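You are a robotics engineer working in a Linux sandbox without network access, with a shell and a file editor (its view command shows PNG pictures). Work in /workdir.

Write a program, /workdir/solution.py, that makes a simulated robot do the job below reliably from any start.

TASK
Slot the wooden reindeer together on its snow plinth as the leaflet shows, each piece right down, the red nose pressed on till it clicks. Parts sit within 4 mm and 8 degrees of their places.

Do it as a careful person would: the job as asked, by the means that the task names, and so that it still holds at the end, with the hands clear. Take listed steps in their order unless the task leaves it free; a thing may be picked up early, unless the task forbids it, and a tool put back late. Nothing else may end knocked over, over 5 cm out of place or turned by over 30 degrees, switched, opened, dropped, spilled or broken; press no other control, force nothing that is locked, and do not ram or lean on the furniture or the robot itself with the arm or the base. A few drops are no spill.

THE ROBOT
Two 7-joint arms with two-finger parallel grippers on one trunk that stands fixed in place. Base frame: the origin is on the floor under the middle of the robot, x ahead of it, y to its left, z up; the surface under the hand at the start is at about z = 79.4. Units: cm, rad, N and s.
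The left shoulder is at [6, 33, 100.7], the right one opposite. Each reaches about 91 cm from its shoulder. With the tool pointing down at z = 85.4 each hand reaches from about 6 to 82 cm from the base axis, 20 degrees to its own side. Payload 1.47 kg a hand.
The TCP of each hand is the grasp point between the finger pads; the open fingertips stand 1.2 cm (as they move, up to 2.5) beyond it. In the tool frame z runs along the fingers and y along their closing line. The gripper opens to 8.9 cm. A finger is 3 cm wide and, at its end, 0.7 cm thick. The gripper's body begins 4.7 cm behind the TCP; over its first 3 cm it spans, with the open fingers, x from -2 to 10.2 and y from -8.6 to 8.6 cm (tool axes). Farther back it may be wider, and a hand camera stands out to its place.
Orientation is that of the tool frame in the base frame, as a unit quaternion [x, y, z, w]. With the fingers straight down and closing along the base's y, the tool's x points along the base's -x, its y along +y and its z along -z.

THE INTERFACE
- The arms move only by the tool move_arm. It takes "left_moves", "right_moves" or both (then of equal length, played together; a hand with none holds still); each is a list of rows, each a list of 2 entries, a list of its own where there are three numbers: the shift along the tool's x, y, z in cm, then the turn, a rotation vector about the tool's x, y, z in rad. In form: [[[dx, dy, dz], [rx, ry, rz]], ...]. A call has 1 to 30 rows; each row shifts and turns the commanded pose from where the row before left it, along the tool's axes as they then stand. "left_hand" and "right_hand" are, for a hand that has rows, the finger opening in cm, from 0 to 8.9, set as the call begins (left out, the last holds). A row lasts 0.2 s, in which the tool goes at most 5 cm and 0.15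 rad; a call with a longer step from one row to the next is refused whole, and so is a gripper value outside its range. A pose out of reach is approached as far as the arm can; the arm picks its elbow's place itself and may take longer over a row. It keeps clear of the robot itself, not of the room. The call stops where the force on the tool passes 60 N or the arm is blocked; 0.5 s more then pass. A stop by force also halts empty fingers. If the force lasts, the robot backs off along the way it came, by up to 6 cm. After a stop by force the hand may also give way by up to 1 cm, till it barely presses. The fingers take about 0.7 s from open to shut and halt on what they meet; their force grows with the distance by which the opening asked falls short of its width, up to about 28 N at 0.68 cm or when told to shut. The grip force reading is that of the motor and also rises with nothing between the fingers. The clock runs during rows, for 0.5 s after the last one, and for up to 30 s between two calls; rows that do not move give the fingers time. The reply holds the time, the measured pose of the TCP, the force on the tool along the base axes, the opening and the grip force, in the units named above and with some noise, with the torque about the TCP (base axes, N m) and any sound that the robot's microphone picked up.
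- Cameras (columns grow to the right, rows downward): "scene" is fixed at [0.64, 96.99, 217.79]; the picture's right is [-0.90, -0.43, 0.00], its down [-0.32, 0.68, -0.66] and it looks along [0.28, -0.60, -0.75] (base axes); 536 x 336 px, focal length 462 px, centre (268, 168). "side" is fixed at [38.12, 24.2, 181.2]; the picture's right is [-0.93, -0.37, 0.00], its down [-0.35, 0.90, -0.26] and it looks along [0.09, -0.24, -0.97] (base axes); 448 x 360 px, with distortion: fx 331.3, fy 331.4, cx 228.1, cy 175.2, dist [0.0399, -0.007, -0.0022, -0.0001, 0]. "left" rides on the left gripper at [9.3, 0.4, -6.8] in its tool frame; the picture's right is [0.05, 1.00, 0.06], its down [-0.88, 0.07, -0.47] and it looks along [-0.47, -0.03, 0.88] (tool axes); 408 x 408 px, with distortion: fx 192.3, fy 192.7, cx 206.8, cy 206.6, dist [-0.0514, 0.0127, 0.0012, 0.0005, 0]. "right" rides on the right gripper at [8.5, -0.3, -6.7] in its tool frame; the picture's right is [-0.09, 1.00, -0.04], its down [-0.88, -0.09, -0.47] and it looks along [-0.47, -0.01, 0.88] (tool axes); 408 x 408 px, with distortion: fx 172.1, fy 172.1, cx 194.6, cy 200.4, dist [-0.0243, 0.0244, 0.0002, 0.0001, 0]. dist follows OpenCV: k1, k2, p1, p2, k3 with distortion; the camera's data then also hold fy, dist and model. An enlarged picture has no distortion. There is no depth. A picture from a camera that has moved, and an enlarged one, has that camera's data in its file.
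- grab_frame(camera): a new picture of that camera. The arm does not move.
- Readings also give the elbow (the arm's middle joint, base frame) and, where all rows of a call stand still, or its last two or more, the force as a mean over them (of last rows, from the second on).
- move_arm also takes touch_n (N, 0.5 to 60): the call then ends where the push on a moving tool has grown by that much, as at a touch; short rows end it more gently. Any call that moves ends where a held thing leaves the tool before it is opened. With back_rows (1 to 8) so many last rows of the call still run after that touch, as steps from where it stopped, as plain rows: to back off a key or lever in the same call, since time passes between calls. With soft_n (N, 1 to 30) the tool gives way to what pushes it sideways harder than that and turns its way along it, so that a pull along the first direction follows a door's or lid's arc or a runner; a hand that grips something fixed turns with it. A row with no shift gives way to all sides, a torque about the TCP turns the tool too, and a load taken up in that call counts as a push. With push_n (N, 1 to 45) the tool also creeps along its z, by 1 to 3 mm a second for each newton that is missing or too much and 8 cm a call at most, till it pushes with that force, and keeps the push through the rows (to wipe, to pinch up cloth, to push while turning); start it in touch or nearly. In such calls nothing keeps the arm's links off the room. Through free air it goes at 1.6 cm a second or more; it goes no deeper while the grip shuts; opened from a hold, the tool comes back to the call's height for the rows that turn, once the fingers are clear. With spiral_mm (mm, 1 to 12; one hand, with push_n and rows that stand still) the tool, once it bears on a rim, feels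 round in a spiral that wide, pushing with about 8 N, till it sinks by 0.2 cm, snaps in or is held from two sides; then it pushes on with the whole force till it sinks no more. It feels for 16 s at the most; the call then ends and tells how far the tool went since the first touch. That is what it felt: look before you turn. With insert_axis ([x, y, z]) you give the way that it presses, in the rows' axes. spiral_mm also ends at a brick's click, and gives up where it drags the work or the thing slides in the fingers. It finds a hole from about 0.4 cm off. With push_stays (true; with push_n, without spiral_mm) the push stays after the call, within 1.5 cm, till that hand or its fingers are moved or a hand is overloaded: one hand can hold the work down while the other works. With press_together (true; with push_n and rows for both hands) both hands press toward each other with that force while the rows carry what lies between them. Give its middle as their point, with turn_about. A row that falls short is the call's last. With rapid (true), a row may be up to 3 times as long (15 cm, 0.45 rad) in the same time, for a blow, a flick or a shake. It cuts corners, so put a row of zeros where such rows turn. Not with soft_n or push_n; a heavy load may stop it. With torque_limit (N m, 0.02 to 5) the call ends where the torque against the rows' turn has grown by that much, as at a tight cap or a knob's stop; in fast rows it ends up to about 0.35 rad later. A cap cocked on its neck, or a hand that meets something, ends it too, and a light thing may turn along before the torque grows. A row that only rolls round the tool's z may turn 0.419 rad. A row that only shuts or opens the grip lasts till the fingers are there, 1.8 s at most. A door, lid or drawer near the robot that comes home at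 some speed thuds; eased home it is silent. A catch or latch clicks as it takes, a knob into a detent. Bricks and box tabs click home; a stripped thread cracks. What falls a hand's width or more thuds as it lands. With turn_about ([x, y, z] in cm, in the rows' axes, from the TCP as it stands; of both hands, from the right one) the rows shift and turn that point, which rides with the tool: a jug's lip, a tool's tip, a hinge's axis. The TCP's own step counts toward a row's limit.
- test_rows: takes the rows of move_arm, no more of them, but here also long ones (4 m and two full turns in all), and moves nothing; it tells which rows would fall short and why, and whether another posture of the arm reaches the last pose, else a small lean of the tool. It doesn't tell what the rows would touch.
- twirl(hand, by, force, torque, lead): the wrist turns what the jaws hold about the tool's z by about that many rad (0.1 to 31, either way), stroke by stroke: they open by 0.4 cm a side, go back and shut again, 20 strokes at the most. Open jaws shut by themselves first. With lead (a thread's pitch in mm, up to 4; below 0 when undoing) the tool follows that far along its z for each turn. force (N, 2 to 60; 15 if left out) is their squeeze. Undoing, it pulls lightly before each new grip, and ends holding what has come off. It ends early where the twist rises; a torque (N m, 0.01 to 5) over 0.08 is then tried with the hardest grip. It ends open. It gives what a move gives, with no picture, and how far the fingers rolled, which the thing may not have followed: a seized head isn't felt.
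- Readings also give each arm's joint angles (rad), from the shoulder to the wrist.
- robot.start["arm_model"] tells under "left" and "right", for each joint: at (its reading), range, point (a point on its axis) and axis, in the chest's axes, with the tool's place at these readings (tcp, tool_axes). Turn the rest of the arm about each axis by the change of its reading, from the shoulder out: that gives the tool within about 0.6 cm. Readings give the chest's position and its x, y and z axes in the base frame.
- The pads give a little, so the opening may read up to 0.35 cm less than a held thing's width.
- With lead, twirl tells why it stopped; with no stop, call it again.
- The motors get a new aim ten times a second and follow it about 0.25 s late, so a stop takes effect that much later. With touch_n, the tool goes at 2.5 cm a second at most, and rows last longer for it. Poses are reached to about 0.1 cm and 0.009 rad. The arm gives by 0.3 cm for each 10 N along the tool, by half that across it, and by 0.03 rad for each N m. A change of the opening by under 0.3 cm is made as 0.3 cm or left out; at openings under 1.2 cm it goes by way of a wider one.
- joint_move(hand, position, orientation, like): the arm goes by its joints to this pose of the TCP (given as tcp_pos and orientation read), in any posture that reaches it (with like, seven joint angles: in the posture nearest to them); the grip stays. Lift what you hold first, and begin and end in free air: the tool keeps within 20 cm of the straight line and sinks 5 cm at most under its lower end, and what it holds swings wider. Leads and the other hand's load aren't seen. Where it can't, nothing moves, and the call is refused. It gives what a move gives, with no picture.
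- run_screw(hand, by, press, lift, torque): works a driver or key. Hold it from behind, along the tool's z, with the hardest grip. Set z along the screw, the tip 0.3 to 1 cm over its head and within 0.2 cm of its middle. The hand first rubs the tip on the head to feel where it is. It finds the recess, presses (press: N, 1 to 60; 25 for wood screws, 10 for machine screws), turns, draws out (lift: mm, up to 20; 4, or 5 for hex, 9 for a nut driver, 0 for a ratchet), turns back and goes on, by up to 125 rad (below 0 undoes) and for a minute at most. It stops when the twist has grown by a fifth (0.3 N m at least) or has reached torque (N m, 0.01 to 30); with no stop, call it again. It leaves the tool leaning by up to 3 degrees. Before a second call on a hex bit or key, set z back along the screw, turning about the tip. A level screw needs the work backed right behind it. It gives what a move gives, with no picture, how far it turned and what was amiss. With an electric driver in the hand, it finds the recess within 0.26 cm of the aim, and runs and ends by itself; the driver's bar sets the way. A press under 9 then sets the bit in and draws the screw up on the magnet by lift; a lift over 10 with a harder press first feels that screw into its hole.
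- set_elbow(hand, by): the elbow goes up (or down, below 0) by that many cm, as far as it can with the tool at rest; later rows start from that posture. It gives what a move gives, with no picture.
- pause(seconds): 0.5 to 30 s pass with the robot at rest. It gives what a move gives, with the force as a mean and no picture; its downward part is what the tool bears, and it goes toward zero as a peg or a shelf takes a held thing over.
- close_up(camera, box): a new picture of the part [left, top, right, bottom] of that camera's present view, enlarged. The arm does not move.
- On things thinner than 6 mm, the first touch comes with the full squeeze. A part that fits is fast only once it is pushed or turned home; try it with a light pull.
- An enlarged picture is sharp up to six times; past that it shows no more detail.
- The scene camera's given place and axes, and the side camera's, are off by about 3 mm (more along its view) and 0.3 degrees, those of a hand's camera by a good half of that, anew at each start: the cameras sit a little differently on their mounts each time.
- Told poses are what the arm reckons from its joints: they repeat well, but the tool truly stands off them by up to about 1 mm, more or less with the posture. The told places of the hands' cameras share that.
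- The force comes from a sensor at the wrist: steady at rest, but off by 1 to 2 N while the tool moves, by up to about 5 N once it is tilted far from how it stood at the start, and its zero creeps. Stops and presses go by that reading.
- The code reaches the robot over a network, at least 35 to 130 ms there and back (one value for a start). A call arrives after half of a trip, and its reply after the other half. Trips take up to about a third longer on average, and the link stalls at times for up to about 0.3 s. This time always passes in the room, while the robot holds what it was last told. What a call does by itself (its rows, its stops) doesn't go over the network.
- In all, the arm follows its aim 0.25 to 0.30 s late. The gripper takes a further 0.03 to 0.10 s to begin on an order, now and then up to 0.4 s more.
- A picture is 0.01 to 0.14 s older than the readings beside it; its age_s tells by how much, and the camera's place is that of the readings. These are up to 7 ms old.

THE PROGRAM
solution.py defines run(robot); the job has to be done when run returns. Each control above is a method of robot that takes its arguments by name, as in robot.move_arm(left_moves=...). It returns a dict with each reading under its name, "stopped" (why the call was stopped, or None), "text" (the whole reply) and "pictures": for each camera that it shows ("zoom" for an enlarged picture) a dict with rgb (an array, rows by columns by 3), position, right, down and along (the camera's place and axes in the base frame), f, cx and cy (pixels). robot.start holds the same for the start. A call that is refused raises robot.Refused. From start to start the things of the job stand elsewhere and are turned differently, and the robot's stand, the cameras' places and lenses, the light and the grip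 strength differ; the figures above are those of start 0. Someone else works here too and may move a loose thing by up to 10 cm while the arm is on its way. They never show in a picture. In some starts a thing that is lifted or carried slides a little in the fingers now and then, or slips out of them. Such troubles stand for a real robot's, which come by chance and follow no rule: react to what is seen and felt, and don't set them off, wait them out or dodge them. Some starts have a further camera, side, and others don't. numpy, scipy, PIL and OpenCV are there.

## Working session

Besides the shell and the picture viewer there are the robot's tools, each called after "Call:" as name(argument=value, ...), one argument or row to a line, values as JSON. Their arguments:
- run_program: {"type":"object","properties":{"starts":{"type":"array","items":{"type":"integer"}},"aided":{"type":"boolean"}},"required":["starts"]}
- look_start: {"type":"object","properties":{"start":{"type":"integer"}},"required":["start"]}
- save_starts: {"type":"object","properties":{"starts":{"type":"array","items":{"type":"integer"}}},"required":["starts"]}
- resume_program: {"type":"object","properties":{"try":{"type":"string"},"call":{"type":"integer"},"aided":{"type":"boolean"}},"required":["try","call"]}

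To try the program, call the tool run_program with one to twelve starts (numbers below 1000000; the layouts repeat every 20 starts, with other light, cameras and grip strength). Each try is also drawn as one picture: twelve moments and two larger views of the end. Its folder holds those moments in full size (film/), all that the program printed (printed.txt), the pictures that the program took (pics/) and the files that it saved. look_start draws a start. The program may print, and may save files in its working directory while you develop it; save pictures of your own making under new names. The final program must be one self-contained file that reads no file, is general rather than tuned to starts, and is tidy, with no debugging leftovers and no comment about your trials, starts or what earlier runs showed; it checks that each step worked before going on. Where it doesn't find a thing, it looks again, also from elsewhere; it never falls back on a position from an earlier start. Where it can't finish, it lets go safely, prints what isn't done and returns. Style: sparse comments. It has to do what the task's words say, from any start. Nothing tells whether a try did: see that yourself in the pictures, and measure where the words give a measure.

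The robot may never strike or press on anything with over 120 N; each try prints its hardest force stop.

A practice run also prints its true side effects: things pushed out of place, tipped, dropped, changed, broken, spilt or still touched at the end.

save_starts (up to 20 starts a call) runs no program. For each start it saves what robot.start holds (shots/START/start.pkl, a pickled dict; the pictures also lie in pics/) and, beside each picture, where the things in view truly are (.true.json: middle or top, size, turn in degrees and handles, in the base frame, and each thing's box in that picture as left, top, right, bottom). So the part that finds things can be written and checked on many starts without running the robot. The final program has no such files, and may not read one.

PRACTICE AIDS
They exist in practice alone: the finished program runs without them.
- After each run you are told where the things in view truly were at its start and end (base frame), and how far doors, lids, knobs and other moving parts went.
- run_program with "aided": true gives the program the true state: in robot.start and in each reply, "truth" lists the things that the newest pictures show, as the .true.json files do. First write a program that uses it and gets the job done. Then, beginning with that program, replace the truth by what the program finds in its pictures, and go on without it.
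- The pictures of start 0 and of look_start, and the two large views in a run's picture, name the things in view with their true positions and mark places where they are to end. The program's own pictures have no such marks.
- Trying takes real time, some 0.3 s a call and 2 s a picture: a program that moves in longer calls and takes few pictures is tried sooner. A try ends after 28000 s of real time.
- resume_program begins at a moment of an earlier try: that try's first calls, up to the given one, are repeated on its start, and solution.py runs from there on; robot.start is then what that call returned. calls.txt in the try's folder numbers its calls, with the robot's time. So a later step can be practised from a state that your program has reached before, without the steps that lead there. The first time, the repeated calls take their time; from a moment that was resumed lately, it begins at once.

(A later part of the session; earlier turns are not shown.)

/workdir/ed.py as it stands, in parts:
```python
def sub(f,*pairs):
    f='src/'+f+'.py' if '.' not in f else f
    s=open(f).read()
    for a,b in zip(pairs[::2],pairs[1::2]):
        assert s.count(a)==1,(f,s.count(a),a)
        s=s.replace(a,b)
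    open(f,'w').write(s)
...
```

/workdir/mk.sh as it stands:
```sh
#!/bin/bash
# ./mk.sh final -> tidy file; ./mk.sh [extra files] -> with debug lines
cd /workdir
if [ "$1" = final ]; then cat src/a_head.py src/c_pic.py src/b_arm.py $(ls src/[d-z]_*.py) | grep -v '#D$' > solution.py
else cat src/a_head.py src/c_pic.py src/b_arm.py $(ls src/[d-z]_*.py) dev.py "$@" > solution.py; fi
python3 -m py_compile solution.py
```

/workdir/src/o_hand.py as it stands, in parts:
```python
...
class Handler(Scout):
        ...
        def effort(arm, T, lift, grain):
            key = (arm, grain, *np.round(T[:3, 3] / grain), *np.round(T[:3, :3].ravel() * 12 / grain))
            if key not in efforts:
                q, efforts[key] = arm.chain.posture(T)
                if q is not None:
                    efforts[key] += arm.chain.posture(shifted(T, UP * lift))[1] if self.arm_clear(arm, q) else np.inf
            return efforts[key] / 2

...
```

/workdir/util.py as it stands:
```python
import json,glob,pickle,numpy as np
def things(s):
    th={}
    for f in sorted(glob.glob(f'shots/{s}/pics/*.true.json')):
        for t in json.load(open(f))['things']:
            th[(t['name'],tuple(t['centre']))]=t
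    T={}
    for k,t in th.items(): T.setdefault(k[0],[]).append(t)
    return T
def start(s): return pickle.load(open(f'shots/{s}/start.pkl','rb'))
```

```bash
cd /workdir && cat src/m_bench.py src/n_scout.py
```

```text
# ---------------------------------------------------------------- getting about

class Bench:
    """What is known of the workplace, and how the hands get about in it."""

    def __init__(self, robot):
        NOW['b'] = self  #D
        self.robot = robot
        self.left, self.right = self.arms = Arm(robot, 'left'), Arm(robot, 'right')
        self.left.other, self.right.other = self.right, self.left
        self.stretch = np.ones(2)
        plates = make_plates()
        self.board = Thing('board', plates['board'], self.stretch)
        self.plinth = Thing('plinth', plates['plinth'], self.stretch)
        self.parts = [Thing(kind, plates[kind], self.stretch) for kind in SEARCH_ORDER]
        self.holders, self.built, self.held, self.last_seen = [], [], {}, {}

    @property
    def level(self):
        return self.board.T[2, 3]

    @property
    def carried(self):
        return [part for part, _ in self.held.values()]

    @property
    def loose(self):
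        return [part for part in self.parts if part not in self.built + self.carried]

    def things(self, but=()):
        return [t for t in [self.plinth] + self.holders + self.parts if t.T is not None and t not in but]

    def leaflet(self):
        u, high = (v.ravel() for v in np.meshgrid(np.arange(-38, 39, 1.5), np.arange(0, 30, 1.5)))
        return self.board.at(np.c_[u, 12.5 + 0.5 * high, high])

    def floor(self, points):
        """The height of the table, the board or the plinth under the points."""
        u, v, _ = (apply(inverse(self.board.T), points) / self.stretch[0]).T
        off_board = (u < BOARD[0]) | (u > BOARD[1]) | (v < BOARD[2]) | (v > BOARD[3])
        u, v, _ = (apply(inverse(self.plinth.T), points) / self.stretch[0] / self.plinth.plate.high).T
        return self.level + self.stretch[1] * (PLINTH_HIGH * (np.hypot(u, v) < 1) - BOARD_THICK * off_board)

    def obstacles(self, but=()):
        """Points on all that a hand could meet. What a part may lie on is given a little low, to be come near."""
        low = np.vstack([self.board.cloud(), self.plinth.cloud()] + [thing.cloud() for thing in self.holders])
        parts = [part.cloud() for part in self.parts if part.T is not None and part not in but]
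        return np.vstack([self.leaflet(), low - 0.17 * UP] + parts)

    def cells(self, points):
        return tuple(np.clip(np.round(apply(inverse(self.board.T), points)[:, :2]).astype(int) + 80, 0, 159).T)

    def skyline(self):
        """Heights to stay above, cm by cm. Loose parts get a wide berth, since someone may move them."""
        total = np.full((160, 160), self.level + 12 * any(part.T is None for part in self.parts), np.float32)
        for things, berth in (([], 1), (self.things(self.carried), 3), (self.things(self.carried + self.built), 9)):
            points = np.vstack([thing.cloud() for thing in things]) if things else self.leaflet()
            heights = np.zeros_like(total)
            np.maximum.at(heights, self.cells(points), points[:, 2])
            disc = cv2.getStructuringElement(cv2.MORPH_ELLIPSE, (2 * berth + 1,) * 2)
            total = np.maximum(total, cv2.dilate(heights, disc))
        return total

    def cruise(self, arm, start, goal, skyline):
        """The height of the TCP at which the hand and its load clear everything between two poses."""
        if arm in self.held:
            points = np.vstack([hand_points(arm.width), apply(inverse(arm.T), self.held[arm][0].outline())])
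        else:
            points = np.vstack([hand_points(0.0), hand_points(OPEN)])
        distance, angle = apart(start, goal)
        height = 0.0
        for share in np.linspace(0, 1, 1 + int(np.ceil(distance / 2 + angle / 0.15))):
            T = between(start, goal, share)
            places = apply(T, points)
            height = max(height, (skyline[self.cells(places)] - places[:, 2]).max() + T[2, 3])
        return height + 2.0

    def go(self, arm, *goals, step=4.0, **options):
        """A straight move that keeps track of the load, and is gentler with one."""
        reply = arm.move(*goals, step=min(step, 2.5) if arm in self.held else step, **options)
        self.follow(arm)
        return reply

    def follow(self, arm):
        if arm in self.held:
            part, place = self.held[arm]
            part.T = arm.T @ place
            if arm.width < 0.3:
                del self.held[arm]
                raise Slipped('the %s slipped out of the fingers' % part.kind)

    def gap(self, arm, q, others):
        """The least distance between this arm and the other one in any of its given postures."""
        a, radii = arm.chain.spheres(q)
        return min((np.linalg.norm(a[:, None] - b, axis=2) - radii[:, None] - radii).min()
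                   for b, _ in map(arm.other.chain.spheres, others))

    def arm_clear(self, arm, q):
        """Whether the forearm and the wrist keep off the board, the leaflet and the parts."""
        middles = arm.chain.spheres(q)[0][:8]
        return middles[:, 2].min() > self.level + 9 and cdist(middles, self.obstacles()[::5]).min() > 7.5

    def park(self, arm):
        facing = pointing(-UP, heading(np.pi + 0.7 * arm.out))
        return self.travel(arm, pose([36, 36 * arm.out, self.level + 27], facing))

    def drawn_in(self, arm, T):
        """T, or the nearest pose toward the shoulder that is in reach."""
        inward = unit((arm.chain.shoulder - T[:3, 3]) * [1, 1, 0])
        poses = [shifted(T, inward * back) for back in range(0, 20, 3)]
        return next((T for T in poses if arm.chain.posture(T)[0] is not None), T)

    def glide(self, arm, goal, **options):
        if arm.reaches(goal):
            self.go(arm, goal, **options)
        return apart(arm.T, goal)[0] < 1 and apart(arm.T, goal)[1] < 0.1

    def swing(self, arm, goal, height, **options):
        """Crosses by the joints, with room to sag on the way."""
        first, last = (self.drawn_in(arm, raised(T, height + 5)) for T in (arm.T, goal))
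        if apart(arm.T, first)[0] > 0.3:
            self.go(arm, first)
        there = arm.jump(last)
        self.follow(arm)
        return there and self.glide(arm, goal, **options)

    def make_way(self, arm):
        """Sends the other hand aside, unless it is at work."""
        if not arm.other.busy:
            was_busy, arm.busy = arm.busy, True
            self.park(arm.other)
            arm.busy = was_busy

    def travel(self, arm, goal, opening=None, rest=0):
        """Up, across and down to goal. Tells whether the hand got there."""
        height = self.cruise(arm, arm.T, goal, self.skyline())
        first, last = raised(arm.T, height), self.drawn_in(arm, raised(goal, height))
        q, final = (arm.chain.posture(T)[0] for T in (last, goal))
        if q is None or final is None:
            note('travel: no posture', arm.side, goal[:3, 3], goal[:3, 2], height)  #D
            return False
        gaps = [self.gap(arm, p, [arm.other.q]) for p in [arm.q, *arm.chain.postures(first, last, 4), final]]
        if min(gaps) < min(1.0, gaps[0] - 1):
            note('crowded', arm.side)  #D
            self.make_way(arm)
        if apart(first, arm.T)[0] > 0.3:
            self.go(arm, first)
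        sinks = apart(last, goal)[0] > 0.05
        options = dict(opening=opening, rest=0 if sinks else rest)
        straight = np.abs(q - arm.q).max() < (3.2 if arm in self.held else 2.2)
        if not (straight and self.glide(arm, last, **options) or self.swing(arm, last, height, **options)):
            self.make_way(arm)
            if not (self.glide(arm, last, **options) or self.swing(arm, last, height + 5, **options)):
                note('travel failed', arm.side, arm.q, q)  #D
                return False
        if sinks:
            self.go(arm, raised(goal, min(height, goal[2, 3] + 8)), goal, step=3.0, rest=rest)
        distance, angle = apart(arm.T, goal)
        if distance > 0.4: note('travel short', arm.side, distance, angle, arm.q, final)  #D
        return distance < 0.8 and angle < 0.08

    def vantage(self, arm, points, eye, skyline, others=()):
        """A tool pose that has the camera at eye and the points in view, or None."""
        sight, best = unit(points.mean(0) - eye), (np.inf, None)
        limit = 0.94 * min(arm.lens['rgb'].shape[:2]) / 2 / arm.lens['f']
        for turn in (0.0, 0.5, -0.4, 1.0, -0.8, 1.5):
            upright = pointing(-UP, heading(np.pi + arm.out * turn))
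            axis = upright @ unit([-0.35, 0, 1])
            swing = unit(np.cross(axis, sight)) * np.arccos(np.clip(axis @ sight, -1, 1))
            for share in (0.0, 0.35, 0.7, 1.0):
                R = rot(swing * share) @ upright
                T = pose(eye - R @ arm.mount[:3, 3], R)
                seen = apply(inverse(T @ arm.mount), points)
                lost = (np.abs(seen[:, :2]).max(1) > limit * seen[:, 2]) | hand_hides(T, OPEN, eye, points)
                cost = 6 * lost.mean() + 0.15 * abs(turn) + 0.1 * share
                if lost.mean() > 0.25 or cost + 0.1 > best[0] or T[2, 3] < self.cruise(arm, T, T, skyline):
                    continue
                q, effort = arm.chain.posture(T)
                if cost + effort < best[0] and (not others or self.gap(arm, q, others) > 3):
                    best = (cost + effort, T)
        return best[1]

    def view_from(self, arm, points, eyes, others=()):
        """Brings the camera to the first of the eyes that it can take."""
        skyline = self.skyline()
        for eye in eyes:
            T = self.vantage(arm, points, eye, skyline, others)
            if T is not None and self.travel(arm, T, OPEN, rest=2):
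                note('view', arm.side, [e is eye for e in eyes].index(True), apply(inverse(self.board.T), eye), T[:3, 2], arm.q)  #D
                return
        raise Trouble('the %s hand finds no place to look from' % arm.side)

    def look_from(self, arm, points, eye):
        """A picture from a place in the board's axes, or from as near to it as is comfortable."""
        eye, easy = self.board.at(eye), arm.chain.shoulder * [0, 0.6, 0] + [34, 0, self.level + 36]
        self.view_from(arm, points, [eye + share * (easy - eye) for share in (0.0, 0.2, 0.45, 0.7, 1.0)])
        return arm.look(points, 0.8)

    def watch(self, arm, points, others=(), sides=(0.8, 1.0, 0.6, 0.35)):
        """Sets this hand's camera low and aslant to the reindeer, to see the points."""
        ways = [far * np.array([-arm.out * np.sin(side) * np.cos(high), -np.cos(side) * np.cos(high), np.sin(high)])
                for high in (0.35, 0.5, 0.65, 0.8) for side in sides for far in (27, 32)]
        self.view_from(arm, points, [points.mean(0) + self.board.T[:3, :3] @ way for way in ways], others)


# ---------------------------------------------------------------- finding everything

class Scout(Bench):
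    def find_plinth(self):
        found = [oval for data in self.robot.start['pictures'].values() for oval in ovals(Picture(data))]
        high = max(arm.T[2, 3] for arm in self.arms)
        for x, y in ((38, 22), (46, 16), (32, 16), (52, 30)):
            for arm in sorted(self.arms, key=lambda a: a.out * a.T[1, 3]):
                arm.jump(pose([x, arm.out * y, high], pointing(-UP, heading(np.pi))))
            if match_ovals(found) is None:
                for camera in self.robot.start['pictures']:
                    found += ovals(Picture(self.robot.grab_frame(camera=camera)['pictures'][camera]))
            if match_ovals(found) is not None:
                self.plinth.T, self.stretch[:] = match_ovals(found)
                self.board.T = self.plinth.T
                return
        raise Trouble('the plinth was not found')

    def photograph(self, arm, zone):
        """Three pictures of a zone of the board."""
        grid = np.meshgrid(np.linspace(*zone[:2], 4), np.linspace(*zone[2:], 3), [0, 8])
        points = self.board.at(np.stack(grid, -1).reshape(-1, 3))
        u, v = np.clip(np.mean(zone[:2]), -24, 24), np.mean(zone[2:])
        return [self.look_from(arm, points, [u + arm.out * aside, v - back, high])
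                for aside, back, high in ((0, 3, 38), (12, 19, 32), (-12, 19, 32))]

    def survey(self):
        """Finds the plinth and the parts, the kit's stretch, and how the hand cameras truly sit."""
        self.find_plinth()
        rim, close, wide = self.plinth.outline(), [], []
        for arm, zone in zip(self.arms, ZONES):
            close.append(self.look_from(arm, rim, [-2 * arm.out, -9, 26]))
            R = pointing(-UP, self.board.T[:3, 0] * arm.out)
            if self.travel(arm, pose(self.board.at([-3 * arm.out, -2, 27]) - R @ arm.mount[:3, 3], R), rest=2):
                close.append(arm.look(rim, 0.8))
            close.append(self.look_from(arm, rim, [-24 * arm.out, -19, 22]))
            wide.append(self.photograph(arm, zone))

        plinth, level = self.plinth, [1, 1, 1, 0, 0, 0.05]
        plinth.T, self.stretch[:] = match_ovals([oval for p in close for oval in ovals(p)]) or (plinth.T, self.stretch)
        fit(close, [plinth], [plinth], [pose_knob([plinth], level), stretch_knob(self.stretch, [0.05, 0.03])],
            (0.8, 0.5, 0.3))
        cameras = [mount_knob(arm) for arm in self.arms] + [place_knob(picture) for picture in close]
        traces = fit(close, [plinth], [plinth], [pose_knob([plinth], level), stretch_knob(self.stretch, [0.05, 0.03])]
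                     + cameras)
        if agreement(traces) < 0.6:
            raise Trouble('the plinth was not recognised')
        self.board.T = plinth.T
        self.holders = [Thing('holder', holder(length), self.stretch, pose(self.board.at([u, v, 0]), plinth.T[:3, :3]))
                        for u, v, length in HOLDERS]
        for pictures, zone in zip(wide, ZONES):
            self.identify(pictures, zone, fallen=False)
        found = [part for part in self.parts if part.T is not None and part.kind != 'nose']
        knobs = [pose_knob([part], [0.3, 0.3, 0.02, 0.01, 0.005, 0.05]) for part in found + [plinth]]
        knobs += [place_knob(picture) for picture in sum(wide, [])] + [stretch_knob(self.stretch, [0.01, 0.04])]
        traces = fit(close + sum(wide, []), found + [plinth], self.things(), knobs + cameras)
        note('survey', shot('survey', close + sum(wide, []), self.things()), self.stretch * 100, [(p.kind, round(float(agreement(traces, p)), 2)) for p in found], [a.correction[:3, 3] for a in self.arms])  #D

    def guesses(self, part, evidence, zone, fallen):
        """Batches of poses to try, the likeliest kind of pose first, each with how far off they may be."""
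        if part.kind == 'nose':
            places = red_balls(evidence, self.things([part]), NOSE_RADIUS * self.stretch[0])
            yield [pose(place - UP * NOSE_FLAT * self.stretch[1]) for place in places], [0.5, 0.5, 0.5, 0, 0, 0]
            return
        scan = Scan(part, evidence, self.things([part]), self.board, np.add(zone, [-6, 6, -6, 6]))
        yield [T for score, T in scan.standing() if score > 0.3], [0.5, 0.5, 0.1, 0.03, 0.01, 0.1]
        for poses in (scan.lying, scan.leaning) if fallen else ():
            yield [T for score, T in poses() if score > 0.2], [0.7, 0.7, 0.7, 0.2, 0.2, 0.2]

    def identify(self, pictures, zone, fallen):
        """Looks in the pictures for each part whose place is not known."""
        evidence = [Evidence(picture, self.board) for picture in pictures]
        absent = set()
        for part in self.parts:
            if part.T is not None or part.kind in absent:
                continue
            best = (0.64, None)
            for poses, spread in self.guesses(part, evidence, zone, fallen):
                for part.T in poses:
                    traces = fit(pictures, [part], self.things(), [pose_knob([part], spread, pose(part.middle))],
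                                 (spread[0], 0.45, 0.3, 0.15, 0.08))
                    shown = sorted(agreement([trace]) for trace in traces)
                    merit = agreement(traces, least=len(part.plate.points))
                    if len(shown) > 1 and shown[-2] > 0.5 and merit > best[0]:
                        best = (merit, part.T)
                if best[0] > 0.8:
                    break
            part.T = best[1]
            if part.T is None:
                absent.add(part.kind)
            else: note('found' if not fallen else 'FOUND', part.kind, best[0], apply(inverse(self.board.T), part.middle), 'y', self.board.T[:3, :3].T @ part.T[:3, 1], 'z', self.board.T[:3, :3].T @ part.T[:3, 2], off(part))  #D

    def lose(self, part):
        if part.T is not None:
            self.last_seen[part.kind], part.T = part.middle, None

    def search(self, kind):
        """Looks for a loose part of this kind, first where it was last seen, then all over the board."""
        zones = [MIDDLE_ZONE, *ZONES]
        if kind in self.last_seen:
            u, v = apply(inverse(self.board.T), self.last_seen[kind])[:2] / self.stretch[0]
            zones = [(u - 12, u + 12, v - 12, min(v + 12, 14))] + sorted(zones, key=lambda z: abs(z[0] + z[1] - 2 * u))
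        missing = [part for part in self.parts if part.kind == kind and part.T is None]
        for zone in zones:
            arm = self.left if self.board.at([np.mean(zone[:2]), np.mean(zone[2:]), 0])[1] > 0 else self.right
            pictures = self.photograph(arm, zone)
            for part in self.loose:
                if part.T is not None and not self.confirm(part, pictures):
                    self.lose(part)
            self.identify(pictures, zone, fallen=True)
            note('search', kind, np.array(zone), shot('search', pictures, self.loose))  #D
            if any(part.T is not None for part in missing):
                return
        raise Trouble('the %s was not found' % kind)

    def settle(self, part):
        """Takes a part that is nearly upright or flat on the ground to be just so."""
        middle, points = part.middle, part.outline()
        if np.ptp(self.floor(points)) > 0 and part.kind != 'nose':
            return
        for axis in (part.T[:3, 2], part.T[:3, 1], -part.T[:3, 1]):
            if axis[2] > np.cos(0.05):
                part.T = pose(middle, rot(np.cross(axis, UP))) @ pose(-middle) @ part.T
        low = part.outline()[:, 2].min() - self.floor(middle[None])[0]
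        if abs(low) < 0.3:
            part.T = shifted(part.T, -low * UP)

    def confirm(self, part, pictures):
        """Refines a loose part's pose. False where the pictures show that it is no longer there."""
        before, frame = part.T, pose(part.middle)
        spread = [0.2, 0.2, 0.08] + ([0, 0, 0] if part.kind == 'nose' else [0.01, 0.01, 0.03])
        traces = fit(pictures, [part], self.things(), [pose_knob([part], spread, frame)])
        note('confirm', part.kind, shot('confirm', pictures, [part]), agreement(traces), [t.count for t in traces], six(before, part.T))  #D
        if agreement(traces) > 0.5:
            return True
        part.T = before
        return sum(trace.count for trace in traces) < 20
```

```bash
cd /workdir && cat src/o_hand.py src/p_build.py dev.py
```

```text
# ---------------------------------------------------------------- taking parts up

Plan = namedtuple('Plan', 'arm grasp goal')


class Handler(Scout):
    def plan(self, part, goals):
        """The arm and grasp that suit both the part's place and one of the poses that goals(grasp) offers."""
        others, own = self.obstacles([part]), part.cloud()
        efforts, best = {}, (np.inf, None)
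        t0, tried = time.time(), np.zeros(4, int)  #D

        def effort(arm, T, lift, grain):
            key = (arm, grain, *np.round(T[:3, 3] / grain), *np.round(T[:3, :3].ravel() * 12 / grain))
            if key not in efforts:
                q, efforts[key] = arm.chain.posture(T)
                if q is not None:
                    efforts[key] += arm.chain.posture(shifted(T, UP * lift))[1] if self.arm_clear(arm, q) else np.inf
            return efforts[key] / 2

        for grasp in grasps_of(part):
            if grasp.cost > best[0] - 0.05:
                break
            tried[0] += 1  #D
            pick = part.T @ grasp.hand
            if self.above_floor(pick, grasp.width) < 0.03 or hand_clearance(pick, grasp.wide, own) < 0.12:
                continue
            free = room(pick, grasp.wide, way_in(pick), others)
            tried[1] += 1; tried[2] += free > 0.18  #D
            for index, goal in enumerate(goals(grasp) if free > 0.18 else ()):
                put = goal @ grasp.hand
                cost = grasp.cost + 1.5 * max(0, 0.6 - free) + 0.15 * apart(pick, put)[1] + 0.5 * (1 + put[2, 2])
                arms = [(arm, cost + 0.03 * max(0, 10 - arm.out * pick[1, 3])) for arm in self.arms if put[2, 2] < 0.1]
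                arms = [(arm, cost) for arm, cost in arms if cost < best[0]
                        and cost + effort(arm, pick, 14, 4.0) < best[0] - effort(arm, put, 8, 4.0)]
                if not arms or self.above_floor(put, grasp.width) < 0.03:
                    continue
                spare = min(room(put, grasp.loose, way, others) for way in (UP, -put[:3, 2]))
                tried[3] += 1  #D
                for arm, cost in arms if spare > 0.12 else ():
                    cost += 1.5 * max(0, 0.45 - spare)
                    if cost + effort(arm, pick, 14, 4.0) + effort(arm, put, 8, 4.0) < best[0] - 0.03:
                        cost += effort(arm, pick, 14, 0.01) + effort(arm, put, 8, 0.01)
                        if cost < best[0]:
                            best = (cost, Plan(arm, grasp, index))
                            info = (free, spare, 'pick', pick[:3, 0], pick[:3, 2], 'put', put[:3, 0], put[:3, 2])  #D
        if best[1]: note('plan', part.kind, best[1].arm.side, best[1].grasp.by, best[0], best[1].grasp.cost, best[1].grasp.width, 'tip', apply(best[1].grasp.hand, [0, 0, 2.5]), *info, tried, time.time() - t0)  #D
        else: note('NO PLAN', part.kind, tried, time.time() - t0)  #D
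        return best[1]

    def above_floor(self, T, opening):
        points = apply(T, hand_points(opening))
        return (points[:, 2] - self.floor(points)).min()

    def pick(self, arm, part, grasp):
        """Takes the part, if it is still where it was seen."""
        hand = part.T @ grasp.hand
        way = way_in(hand)
        over = np.clip(part.outline()[:, 2].max() - hand_lowest(hand, grasp.wide), 0, 5) + 2.5
        if not self.travel(arm, shifted(hand, way * over), grasp.wide, rest=2):
            raise Trouble('the %s hand did not get to the %s' % (arm.side, part.kind))
        if not self.confirm(part, [arm.look(part.outline(), 1.0)]):
            raise Slipped('the %s has been moved' % part.kind)
        self.settle(part)
        hand = part.T @ grasp.hand
        if grasp.by == 'edges':
            # feel for what the part lies on; the fingertips reach farther as they close
            sink = (fingertip(grasp.width) - fingertip(grasp.wide)) * -hand[2, 2]
            arm.move(shifted(hand, way * 1.5), shifted(hand, -way * (sink + 0.45)), step=0.25, touch_n=3)
            arm.move(shifted(arm.T, way * (sink + 0.06)))
        else:
            arm.move(shifted(hand, way * (over - 1.5)), hand, step=0.5, touch_n=4)
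        if (arm.T[:3, 3] - hand[:3, 3]) @ way < 0.35:
            arm.grip(0.0)
        note('grip', arm.width, grasp.width, arm.force, arm.T[:3, 3] - hand[:3, 3])  #D
        if abs(arm.width - grasp.width) > (0.3 if grasp.by == 'faces' else 0.55):
            arm.grip(grasp.wide)
            arm.move(shifted(arm.T, way * over), step=1.5)
            raise Slipped('the fingers missed the %s' % part.kind)
        place = inverse(arm.T) @ part.T if grasp.by == 'edges' else inverse(grasp.hand)
        self.held[arm] = (part, place)
        self.go(arm, shifted(arm.T, UP * 2.5), step=0.7)

    def release(self, arm, grasp):
        """Opens a little and draws the fingers back."""
        self.held.pop(arm, None)
        arm.grip(grasp.loose)
        arm.move(shifted(arm.T, -5 * arm.T[:3, 2]), step=1.2, rest=2)


# ---------------------------------------------------------------- building

class Builder(Handler):
    def supports(self, step):
        kind = 'legs' if step.kind == 'body' else 'body'
        return [self.plinth] if step.kind == 'legs' else [part for part in self.built if part.kind == kind]

    def seat(self, step):
        """Where a step's part belongs, going by the latest sight of what bears it."""
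        supports = self.supports(step)
        if step.kind != 'body':
            return pose(supports[0].at([step.x, 0, step.z]), supports[0].T[:3, :3] @ rot(UP * np.pi / 2))
        front, back = (legs.at([0, 0, step.z + 3]) for legs in supports)
        ahead = unit((front - back) * [1, 1, 0])
        up = sum(legs.T[:3, 2] for legs in supports)
        up = unit(up - ahead * (up @ ahead))
        return pose((front + back) / 2 - up * 3 * self.stretch[1], pointing(up, ahead))

    def seats(self, step, grasp):
        """The ways round in which a part fits. On the snout the fingers have to close across the body."""
        first = np.arctan2(-grasp.hand[1, 1], grasp.hand[0, 1]) if step.kind == 'nose' else 0.0
        seat = self.seat(step)
        return [seat @ pose(R=rot(UP * (first + turn))) for turn in (0.0, np.pi)[:1 + (step.kind != 'body')]]

    def misfit(self, step, part):
        """How far a part is from its seat: sideways, upward, and the angle."""
        seat = self.seat(step)
        x, y, z = apply(inverse(seat), part.at(UP * step.entry / 2)) - UP * step.entry / 2 * self.stretch[1]
        if step.kind == 'nose':
            return np.hypot(x, y), z, 0.0
        return np.hypot(x, y), z, min(apart(T, part.T)[1] for T in self.seats(step, None))

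    def joint(self, step):
        """Points round the place where a step's part meets its support."""
        long = 7.5 if step.kind == 'body' else 3.2
        corners = np.meshgrid([-long, long], [-2, 2], [step.entry - 2, step.entry + 5])
        return apply(self.seat(step), np.stack(corners, -1).reshape(-1, 3))

    def fit_supports(self, step, pictures):
        """Follows the reindeer, which slides easily, and then the pieces that bear this step's part."""
        supports, whole = self.supports(step), [self.plinth] + self.built
        cameras = [place_knob(pictures[0], 0.04), place_knob(pictures[1], 0.15)]
        fit(pictures, supports, self.things(), [pose_knob(whole, [0.3, 0.3, 0.1, 0, 0, 0.02])] + cameras,
            (0.6, 0.4, 0.25))
        knobs = [pose_knob([s], [0.1, 0.1, 0.05] + [0 if s is self.plinth else 0.015] * 2 + [0.01]) for s in supports]
        return fit(pictures, supports, self.things(), knobs + cameras, (0.25, 0.12, 0.07))

    def fit_piece(self, part, pictures, frame, spread, nudges):
        """Fits a part, starting again from nudged poses while the pictures disagree. Returns the agreement."""
        before, best = part.T, (0.0, part.T)
        for shift, turn in [(np.zeros(3), np.zeros(3))] + nudges:
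            moved = pose(frame[:3, 3] + shift, rot(turn) @ frame[:3, :3])
            part.T = moved @ inverse(frame) @ before
            traces = fit(pictures, [part], self.things(), [pose_knob([part], spread, moved)],
                         (0.6, 0.4, 0.25, 0.12, 0.07))
            merit = agreement(traces, least=35)
            if merit > best[0] + 0.05:
                best = (merit, part.T)
                info = (shift, turn, [(t.count, round(float(agreement([t])), 2)) for t in traces])  #D
            if merit > 0.8:
                break
        part.T = best[1] if best[0] > 0.6 else before
        note('  piece', part.kind, best[0], six(before, part.T), *(info if best[0] else ()), off(part))  #D
        return best[0]

    def measure(self, arm, step, part, grasp=None):
        """Fits the part, in the grasp or on its own, and its support to both hands' pictures. True if they agree."""
        pictures = [hand.look(self.joint(step), 1.5) for hand in (arm, arm.other)]
        olds = [s.T for s in self.supports(step)]  #D
        traces = self.fit_supports(step, pictures)
        none = np.zeros(3)
        if part.kind == 'nose':
            frame, spread = pose(part.middle), [0.3, 0.3, 0.3, 0, 0, 0]
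            nudges = [(-0.6 * UP, none)]
        elif grasp is None:
            frame, spread = pose(part.middle, part.T[:3, :3]), [0.2, 0.2, 0.4, 0.04, 0.05, 0.04]
            nudges = [(UP * height, none) for height in (-0.8, 0.8, -1.6, 1.6, -2.6)]
        else:
            frame, firm = arm.T @ pose([0, 0, 1.5]), grasp.by == 'faces'
            spread = [0.4, 0.04, 0.4, 0.008, 0.1, 0.008] if firm else [0.4, 0.15, 0.4, 0.08, 0.15, 0.08]
            axes = [arm.T[:3, 1]] + [part.T[:3, 1]] * (not firm)
            nudges = [(-UP * sag, axis * angle) for angle in (0, 0.2, -0.2, 0.45, -0.45, 0.75, -0.75)
                      for axis in axes for sag in (0, 0.7, 1.4)[:1 + 2 * firm] if angle or sag]
        merit = self.fit_piece(part, pictures, frame, spread, nudges)
        note('measure', shot('measure', pictures, [part] + self.supports(step)), [(t.count, round(float(agreement([t])), 2)) for t in traces], [six(o, s.T) for o, s in zip(olds, self.supports(step))], pictures[1].offset)  #D
        if grasp is not None:
            self.held[arm] = (part, inverse(arm.T) @ part.T)
        return merit > 0.6 and agreement(traces) > 0.6

    def insert(self, step, part, plan, watching):
        """Carries the part over its seat, lines it up by sight and lowers it by feel."""
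        arm, grasp = plan.arm, plan.grasp
        entry = step.entry * self.stretch[1]

        def hand(height):
            return self.seats(step, grasp)[plan.goal] @ pose(UP * height) @ inverse(self.held[arm][1])

        if not self.travel(arm, hand(entry + (3.0 if grasp.by == 'edges' else 2.0)), rest=2):
            raise Trouble('the %s hand did not get to the place of the %s' % (arm.side, step.name))
        if watching is None or apart(arm.other.T, watching)[0] > 1:
            self.watch(arm.other, self.joint(step), [arm.q])
        for attempt in range(4):
            for _ in range(4):
                if not self.measure(arm, step, part, grasp):
                    raise Trouble('the %s and its place were not both seen' % step.name)
                distance, angle = apart(arm.T, hand(entry + 0.7))
                self.go(arm, hand(entry + 0.7), step=1.0, turn=0.06, rest=2)
                if distance < 0.25 and angle < 0.03:
                    break
            if step.kind == 'nose':
                self.go(arm, hand(0.3), step=0.15, touch_n=2.5)
            else:
                for force in (5, 12):
                    self.go(arm, hand(-0.6), step=0.25, touch_n=force)
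                    if not 0.2 < self.misfit(step, part)[1] < entry - 0.7:
                        break
            note('down', np.array(self.misfit(step, part)))  #D
            if self.misfit(step, part)[1] < max(0.45, entry - 0.9):
                return
            self.go(arm, shifted(arm.T, UP * 1.5), step=0.6, rest=2)
        raise Trouble('the %s did not go in' % step.name)

    def fingertips_on(self, point, arms, lean=0.0, others=()):
        """An arm and a pose that set shut fingertips on a point of the reindeer from above."""
        points = self.obstacles()
        points, best = points[points[:, 2] > point[2] + 0.3], (np.inf, None, None)
        for arm in arms:
            for turn in np.arange(4) * np.pi / 2:
                for tilt in (0.0, 0.2, 0.4):
                    axes = self.plinth.T[:3, :3]
                    R = axes @ rot([tilt, lean, 0]) @ pointing(-UP, heading(turn))
                    T = pose(point - fingertip(0) * R[:, 2], R)
                    q, cost = arm.chain.posture(T)
                    cost += arm.chain.posture(shifted(T, 6 * UP))[1] + 2 * tilt + 0.3 * (arm is not arms[0])
                    cost += 0.5 * abs(np.cos(turn)) + 0.1 * apart(arm.T, T)[1]
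                    if cost < best[0] and room(T, 0.0, UP, points) > 0.1 and not (others and self.gap(arm, q, others) < 0):
                        best = (cost, arm, T)
        if best[1] is None:
            raise Trouble('no hand can press there')
        return best[1:]

    def touch_down(self, arm, T):
        if not self.travel(arm, shifted(T, 2 * UP), 0.0, rest=2):
            raise Trouble('the %s hand did not get to where it was to press' % arm.side)
        arm.move(shifted(T, -0.4 * UP), step=0.2, touch_n=2.5)

    def press(self, step, part, arm):
        """Pushes a piece right down with shut fingertips."""
        rim = part.plate.points
        arm, T = self.fingertips_on(part.at(UP * rim[np.abs(rim[:, 0]) < PAD, 1].max()), [arm, arm.other])
        self.touch_down(arm, T)
        arm.move(shifted(arm.T, -UP * (self.misfit(step, part)[1] + 0.9)), step=0.2, touch_n=20)
        arm.move(shifted(arm.T, 5 * UP), step=1.5)
        part.T = shifted(part.T, -UP * self.misfit(step, part)[1] / 2)
        self.watch(arm.other, self.joint(step), [arm.q])
        return arm

    def click_nose(self, arm, part, grasp):
        """Presses the nose home while the other hand holds the rump down against the leverage."""
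        helper, clicks = arm.other, self.clicks_before
        rump = self.supports(STEPS[-1])[0].at([-LEG_X, 0, BACK_HIGH])
        for forces in ((6, 10, 15, 20), (10, 20, 30, 42))[int(arm.T[2, 2] > -0.98):]:
            if arm in self.held and forces[-1] > 20:
                self.release(arm, grasp)
                arm, helper = self.right, self.left
                self.park(helper)
                top = self.fingertips_on(part.middle + UP * NOSE_RADIUS * self.stretch[1], [arm])[1]
                self.travel(arm, shifted(top, 2 * UP), 0.0)
            arm.busy = True
            self.touch_down(*self.fingertips_on(rump, [helper], -0.2, [arm.q]))
            helper.busy = True
            for force in forces:
                helper.play([STILL] * 4, push_n=max(12, force), push_stays=True)
                if arm not in self.held and force == forces[0]:
                    arm.move(shifted(top, -0.4 * UP), step=0.2, touch_n=3)
                arm.play([STILL] * 5, push_n=force)
                note('nose', force, arm.force, helper.force, arm.T[:3, 3], helper.T[:3, 3])  #D
                if self.clicks > clicks:
                    break
            arm.play([STILL] * 4, push_n=1)
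            if self.clicks > clicks or arm not in self.held:
                self.release(arm, grasp._replace(loose=0.0) if arm not in self.held else grasp)
            helper.move(shifted(helper.T, 4 * UP), step=0.6)
            arm.busy = helper.busy = False
            if self.clicks > clicks:
                return arm
        raise Trouble('the nose did not click')

    @property
    def clicks(self):
        return self.left.clicks + self.right.clicks

    def choose(self, step):
        """A loose part for this step and a plan for it."""
        if any(part.kind == step.kind and part.T is None for part in self.loose):
            self.search(step.kind)
        parts = [part for part in self.loose if part.kind == step.kind and part.T is not None]
        for part in sorted(parts, key=lambda part: np.linalg.norm(part.middle - self.plinth.middle)):
            self.settle(part)
            plan = self.plan(part, lambda grasp: self.seats(step, grasp))
            if plan is not None:
                return part, plan
        raise Trouble('no grasp was found for the %s' % step.name)

    def attempt(self, step):
        """One go at a step. True once its part is seen to sit right."""
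        part, plan = self.choose(step)
        arm, grasp = plan.arm, plan.grasp
        pick, put = (T @ grasp.hand for T in (part.T, self.seats(step, grasp)[plan.goal]))
        route = [arm.chain.posture(T)[0] for T in (pick, put)]
        route += arm.chain.postures(raised(pick, put[2, 3] + 8), shifted(put, 8 * UP), 4)
        try:
            self.watch(arm.other, self.joint(step), route)
            watching = arm.other.T
        except Trouble:
            watching = None
        self.clicks_before = self.clicks
        try:
            self.pick(arm, part, grasp)
            arm.busy = True
            self.insert(step, part, plan, watching)
        except Slipped:
            note('SLIPPED', sys.exc_info()[1], apply(inverse(self.board.T), part.middle))  #D
            self.lose(part)
            return False
        finally:
            arm.busy = False
        self.built.append(part)
        if step.kind == 'nose':
            arm = self.click_nose(arm, part, grasp)
            self.watch(arm.other, self.joint(step), [arm.q])
        else:
            self.release(arm, grasp)
        for presses in range(3):
            if not self.measure(arm, step, part):
                break
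            aside, up, angle = self.misfit(step, part)
            note('SEATED', step.name, aside, up, np.degrees(angle))  #D
            if aside < 0.3 and up < 0.2 and angle < 0.08:
                return True
            arm = self.press(step, part, arm)
        raise Trouble('the %s does not sit right' % step.name)


def run(robot):
    builder = Builder(robot)
    builder.survey()
    for step in STEPS:
        if not any(builder.attempt(step) for _ in range(8)):
            raise Trouble('too many attempts')
    for arm in builder.arms:
        builder.park(arm)
    print('done')


import pickle, time, sys, traceback
np.set_printoptions(precision=2, suppress=True, linewidth=250)
LOG, FITS, NOW = [], [], dict(t=0, truth=None, b=None)
def note(*a):
    a = [round(float(x), 2) if isinstance(x, (float, np.floating)) else x for x in a]
    with open('notes.txt', 'a') as f: print('%6.1f' % NOW['t'], *a, file=f)
def heard(arm, control, arguments, reply):
    NOW['t'] = reply['time']; NOW['truth'] = reply.get('truth')
    extra = [l for l in reply['text'].split('\n') if not l.startswith(('time', 'left_', 'right_', 'chest', 'left joints', 'right joints'))]
    if reply['stopped'] or any(w in reply['text'].lower() for w in ('click', 'thud', 'sound', 'heard')):
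        note('   !', arm.side, control, arm.force, ' | '.join(extra).replace('the force on the tool changed by as much as was asked', 'touch').replace("; the commanded pose now lies on the row's line, as far along as the tool got", '')[:300])
def keep(p):
    p.n = len(LOG); LOG.append(p); p.t = NOW['t']; return p
def shot(tag, pictures, targets):
    b = NOW['b']; things = b.things()
    FITS.append(dict(tag=tag, t=NOW['t'], pics=[(p.n, p.T) for p in pictures], things=[(t.kind, t.T.copy(), t in targets) for t in things], stretch=b.stretch.copy(), truth=NOW['truth']))
    return '#%d' % (len(FITS) - 1)
def dump():
    pickle.dump(dict(fits=FITS, log=[dict(jpg=cv2.imencode('.png', p.rgb)[1], f=p.f, centre=p.centre, told=p.told, side=p.arm.side, hands=p.hands, tag=p.t) for p in LOG]), open('log.pkl', 'wb'))
def six(A, B):
    D = inverse(A) @ B
    return np.r_[D[:3, 3], np.degrees(rotvec(D))]
NAMES={'legs':'pair of legs','rib':'reindeer rib','saddle':'red saddle','tail':'white tail','ears':'pair of ears','antlers':'pair of antlers','body':'reindeer body','nose':'red nose','plinth':'snow plinth'}
def off(part):
    c = [t for t in NOW['truth'] or [] if t['name'] == NAMES[part.kind]]
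    if not c: return ''
    c = min(c, key=lambda t: np.linalg.norm(part.middle - t['centre']))
    return ('true', part.middle - c['centre'], c['tilt'])
def down(yaw, lean=0.0): return pointing(-UP, heading(yaw)) @ rot([0, -lean, 0])
_run = run
def run(robot):
    try: _run(robot)
    except Exception: note(traceback.format_exc()); print(traceback.format_exc()[-600:])
    finally: dump()
```

```bash
cd /workdir && cat t4.py lib.py ed.py sh.py n.sh; ls runs
```

```text
from lib import *
def off(p): return ''
class FakeRobot:
    def __init__(s,n): s.start=start(n)
def rebuild(run,k,n):
    d,P=load(run);F,pics,th,tg=scene(d,P,k)
    b=Builder(FakeRobot(n));b.stretch[:]=F['stretch']
    F0=d['fits'][0];b.board.T=F0['things'][0][1];b.plinth.T=th[0].T
    b.holders=[Thing('holder',t.plate,b.stretch,t.T) for t in th if t.kind=='holder']
    for t in th[10:]:
        p=next(p for p in b.parts if p.kind==t.kind and p.T is None);p.T=t.T
    return b,pics
if __name__=='__main__':
    b,pics=rebuild('008_start3',12,3)
    legs=sorted([p for p in b.parts if p.kind=='legs'],key=lambda p:p.T[1,3]);b.built=legs+[b.parts[0]]
    b.choose(STEPS[3])
    rng=np.random.default_rng(0)
    for step in STEPS[4:]:
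        part=next(p for p in b.loose if p.kind==step.kind)
        for yaw in (0,1.6,3.1,4.7):
            part.T=b.board.T@pose([-10,-13,.3*b.stretch[0]],rot(UP*yaw)@rot([np.pi/2,0,0]))@pose([0,0,-2.5])
            b.plan(part,lambda g:b.seats(step,g))
        part.T=b.seat(step);b.built.append(part)
import glob,sys
NOW={}
def note(*a): print(*a)
def shot(*a): return ''
for _f in ['a_head','c_pic','b_arm']+sorted(x[4:-3] for x in glob.glob('src/[d-z]_*.py')):
    exec(compile(open(f'src/{_f}.py').read(),f'src/{_f}.py','exec'))
from util import *
import time
np.set_printoptions(precision=3,suppress=True,linewidth=200)
class FakeArm:
    def __init__(s,side): s.side=side; s.correction=np.eye(4); s.out=1 if side=='left' else -1
def load(run):
    d=pickle.load(open(glob.glob(f'runs/{run}/log.pkl')[0],'rb'))
    arms={s:FakeArm(s) for s in('left','right')};P=[]
    for z in d['log']:
        T=z['told']
        p=Picture(dict(rgb=cv2.imdecode(z['jpg'],1),position=T[:3,3],right=T[:3,0],down=T[:3,1],along=T[:3,2],f=z['f'],cx=z['centre'][0]+.5,cy=z['centre'][1]+.5))
        p.arm=arms.get(z['side']);p.hands=z['hands'];p.tag=z['tag'];p.z=z;P.append(p)
    d['arms']=arms
    return d,P
def save(name,ims,cols=None,scale=1):
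    cols=cols or len(ims);rows=[]
    for k in range(0,len(ims),cols):
        r=ims[k:k+cols];H=max(i.shape[0] for i in r)
        rows.append(np.hstack([np.pad(i,((0,H-i.shape[0]),(0,3),(0,0))) for i in r]))
    W=max(r.shape[1] for r in rows)
    im=np.vstack([np.pad(r,((0,3),(0,W-r.shape[1]),(0,0))) for r in rows])[...,::-1]
    if scale!=1: im=cv2.resize(im,None,fx=scale,fy=scale,interpolation=cv2.INTER_AREA)
    cv2.imwrite(name,im)
def draw(p,traces,k=2):
    im=cv2.resize(p.rgb,None,fx=k,fy=k,interpolation=cv2.INTER_CUBIC)
    for t in traces:
        if t.picture is not p: continue
        px=(t.lines()[0]+.5)*k-.5
        for q,h in zip(px,t.hits()): cv2.circle(im,tuple(np.round(q*16).astype(int)),12,(0,255,0) if h else (255,0,255),-1,cv2.LINE_AA,4)
    return im
NAMES={'legs':'pair of legs','rib':'reindeer rib','saddle':'red saddle','tail':'white tail','ears':'pair of ears','antlers':'pair of antlers','body':'reindeer body','nose':'red nose','plinth':'snow plinth'}
def err(t,T):
    c=min(T[NAMES[t.kind]],key=lambda x:np.linalg.norm(t.middle-x['centre']))
    y=np.degrees(np.arctan2(t.T[1,0],t.T[0,0]))
    return (t.middle-c['centre']).round(2),round(float((y-c['yaw']+90)%180-90),1)
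PL=make_plates()
def scene(d,P,k):
    F=d['fits'][k];st=F['stretch'].copy();hs=iter(HOLDERS)
    th=[Thing(kind,holder(next(hs)[2]) if kind=='holder' else PL[kind],st,T.copy()) for kind,T,_ in F['things']]
    tg=[t for t,f in zip(th,F['things']) if f[2]];pics=[]
    for n,T in F['pics']:
        p=P[n];p.arm=None;p.told=T;p.offset=np.zeros(3);pics.append(p)
    return F,pics,th,tg
def overlay(d,P,k,z=1.3):
    F,pics,th,tg=scene(d,P,k);out=[]
    for p in pics:
        tr=[t for t in(Trace(p,x,th) for x in tg) if t.count]
        for t in tr:t.search(.1)
        im=draw(p,tr,z);cv2.putText(im,'#%d'%k,(3,14),0,.5,(255,255,0),1);out.append(im)
    return out
def rectify(p,O,a,b,xr,yr,ppc=60,gamma=1.0,grid=1.0,polys=()):
    import rect as R_
    T=p.T;c=dict(rgb=p.rgb,position=T[:3,3],right=T[:3,0],down=T[:3,1],along=T[:3,2],f=p.f,cx=p.centre[0]+.5,cy=p.centre[1]+.5)
    return R_.rect(c,O,a,b,xr,yr,ppc,gamma,grid,polys)
def sub(f,*pairs):
    f='src/'+f+'.py' if '.' not in f else f
    s=open(f).read()
    for a,b in zip(pairs[::2],pairs[1::2]):
        assert s.count(a)==1,(f,s.count(a),a)
        s=s.replace(a,b)
    open(f,'w').write(s)
def span(f,a,b,new):
    f='src/'+f+'.py' if '.' not in f else f
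    s=open(f).read();i=s.index(a);j=s.index(b,i+1) if b else len(s)
    open(f,'w').write(s[:i]+new+s[j:])
from lib import *
# sh.py run k k k ... [run2 k ...]
ims=[];z=1.0;cols=4
for a in sys.argv[1:]:
    if a.startswith('z'): z=float(a[1:])
    elif a.startswith('c'): cols=int(a[1:])
    elif '_' in a: d,P=load(a)
    elif a.startswith('r'): ims+=[cv2.resize(p.rgb,None,fx=z,fy=z) for p in scene(d,P,int(a[1:]))[1]]
    else: ims+=overlay(d,P,int(a),z)
save('v/a.png',ims,cols)
#!/bin/bash
# n.sh run [width] : compact notes
grep -v -E " view | found " runs/$1/notes.txt | sed -E "s/array//g; s/ +/ /g; s/'//g; s/\[ /[/g; s/ \]/]/g; s/-0\. /0 /g; s/ 0\. / 0 /g; s/([ [(-])0\./\1./g; s/stopped in row/row/" | cut -c1-${2:-200}
002_start0
003_start0
004_start0
006_start20
007_start1
007_start12
007_start14
007_start17
007_start3
007_start5
007_start6
007_start9
008_start3
008_start5
009_start1
009_start12
009_start3
009_start5
```

View /workdir/start0/pics/000_scene.png

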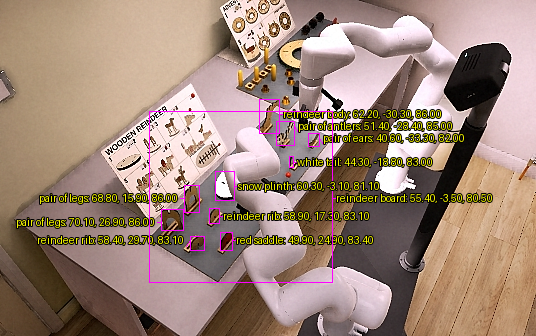

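```bash
cd /workdir && nproc && free -g && python3 t4.py 2>&1 | cut -c1-250
```

```text
2
               total        used        free      shared  buff/cache   available
Mem:               3           0           3           0           0           3
Swap:              0           0           0
src/o_hand.py:35: RuntimeWarning: invalid value encountered in scalar subtract
  and cost + effort(arm, pick, 14, 4.0) < best[0] - effort(arm, put, 8, 4.0)]
plan nose right ball 0.947024378315644 0.54 1.8913970305711678 tip [-0.9    0.     0.173] 0.5136335378541624 1.0814661325826684 pick [1. 0. 0.] [ 0.  0. -1.] put [0.128 0.992 0.001] [ 0.006  0.    -1.   ] [208   8   4   2] 0.16821742057800293
NO PLAN rib [1316    4    4    0] 0.38482046127319336
NO PLAN rib [1316    0    0    0] 0.2503218650817871
NO PLAN rib [1316    2    2    1] 0.32979822158813477
NO PLAN rib [1316    2    2    2] 0.3496847152709961
NO PLAN rib [1316    4    4    0] 0.381237268447876
NO PLAN rib [1316    0    0    0] 0.25441646575927734
plan rib left edges 3.7740444453537543 2.6139232892125546 4.2612568514452525 tip [ 0.293 -0.336  4.674] 0.4011232049682216 0.4757234974344936 pick [1.    0.007 0.005] [ 0.005  0.001 -1.   ] put [ 0.167 -0.023  0.986] [-0.128 -0.992 -0.001] [1316    2
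NO PLAN rib [1316    2    2    2] 0.35137224197387695
NO PLAN saddle [1384    8    8    0] 0.5096192359924316
NO PLAN saddle [1384    2    2    2] 0.3670938014984131
NO PLAN saddle [1384    4    4    2] 0.43898844718933105
NO PLAN saddle [1384    6    6    6] 0.5164000988006592
plan tail left edges 3.0527955374875613 2.0877359710014183 2.335875332755392 tip [ 0.     0.708 -1.117] 0.32022558735600004 1.2716785503962749 pick [ 0.722 -0.092  0.685] [ 0.68  -0.085 -0.728] put [ 0.091  0.676 -0.731] [-0.089 -0.725 -0.682] [594  
NO PLAN tail [634   0   0   0] 0.13832902908325195
plan tail left edges 3.5629761434138096 2.297630377082361 2.557242449915929 tip [ 0.515 -0.208  4.196] 0.32499751982370473 1.2789346179346561 pick [0.983 0.181 0.005] [ 0.005  0.001 -1.   ] put [ 0.334 -0.044  0.942] [-0.128 -0.992 -0.001] [634   2  
NO PLAN tail [634   0   0   0] 0.13527131080627441
plan ears right edges 3.360784821284845 1.9307164218653767 2.7354329554635517 tip [ 0.     0.695 -1.129] 0.3248227127764659 1.0736914289667903 pick [ 0.722 -0.092  0.685] [ 0.68  -0.085 -0.728] put [-0.083 -0.676 -0.732] [ 0.097  0.726 -0.681] [656  
plan ears left edges 3.61578733312266 2.173031016750137 1.3577409933860456 tip [ 3.318 -0.204  2.68 ] 0.2499975198237081 0.5113060792550272 pick [-0.814  0.581 -0.004] [ 0.005  0.001 -1.   ] put [-0.856  0.111 -0.505] [-0.128 -0.992 -0.001] [656  27 
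NO PLAN ears [656   0   0   0] 0.15975642204284668
plan ears left edges 3.6897287840602324 2.3076307810892267 1.333680861798209 tip [-1.748  0.708  1.784] 0.2517229357865426 0.46736721836929546 pick [-0.682 -0.276  0.678] [-0.628 -0.256 -0.735] put [ 0.718  0.595 -0.361] [ 0.494 -0.801 -0.338] [656  
plan antlers left edges 3.3879978834163977 2.675924733838976 1.8389420290585878 tip [3.974 0.708 7.517] 0.6804649916244385 2.0 pick [0.727 0.035 0.686] [ 0.685  0.034 -0.728] put [-0.035  0.693 -0.721] [-0.207 -0.71  -0.673] [1564   89   85   28] 2.0
plan antlers left edges 3.6826532902975138 2.3875800895483694 3.9002674777121786 tip [ 4.58  -0.309  6.999] 0.3650242675949307 0.5045136473538105 pick [-0.902  0.431 -0.004] [ 0.005  0.001 -1.   ] put [-0.93   0.12  -0.347] [-0.128 -0.992 -0.001] [16
plan antlers left edges 3.3969686330606295 2.3241773252169615 4.907649906268133 tip [ 3.236 -0.425  6.9  ] 0.42499751982369416 2.0 pick [ 0.986 -0.166  0.005] [ 0.005  0.001 -1.   ] put [-0.006 -0.     1.   ] [-0.128 -0.992 -0.001] [1572  245  179   
plan antlers left edges 3.5217357691932962 2.3824885393083517 3.9048469695670938 tip [-3.329  0.631  5.655] 0.33658786647852135 1.6387897646614684 pick [-0.346 -0.647  0.679] [-0.315 -0.602 -0.734] put [ 0.339  0.644 -0.685] [ 0.142 -0.755 -0.64 ] [1
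```

```bash
cd /workdir && python3 - <<'E'
from ed import *
sub('o_hand',"""if cost < best[0]
                        and cost + effort(arm, pick, 14, 4.0) < best[0] - effort(arm, put, 8, 4.0)]""","""if cost < best[0]
                        and cost + effort(arm, pick, 14, 4.0) + effort(arm, put, 8, 4.0) < best[0]]""")
E
./mk.sh
```

```text
(no output)
```

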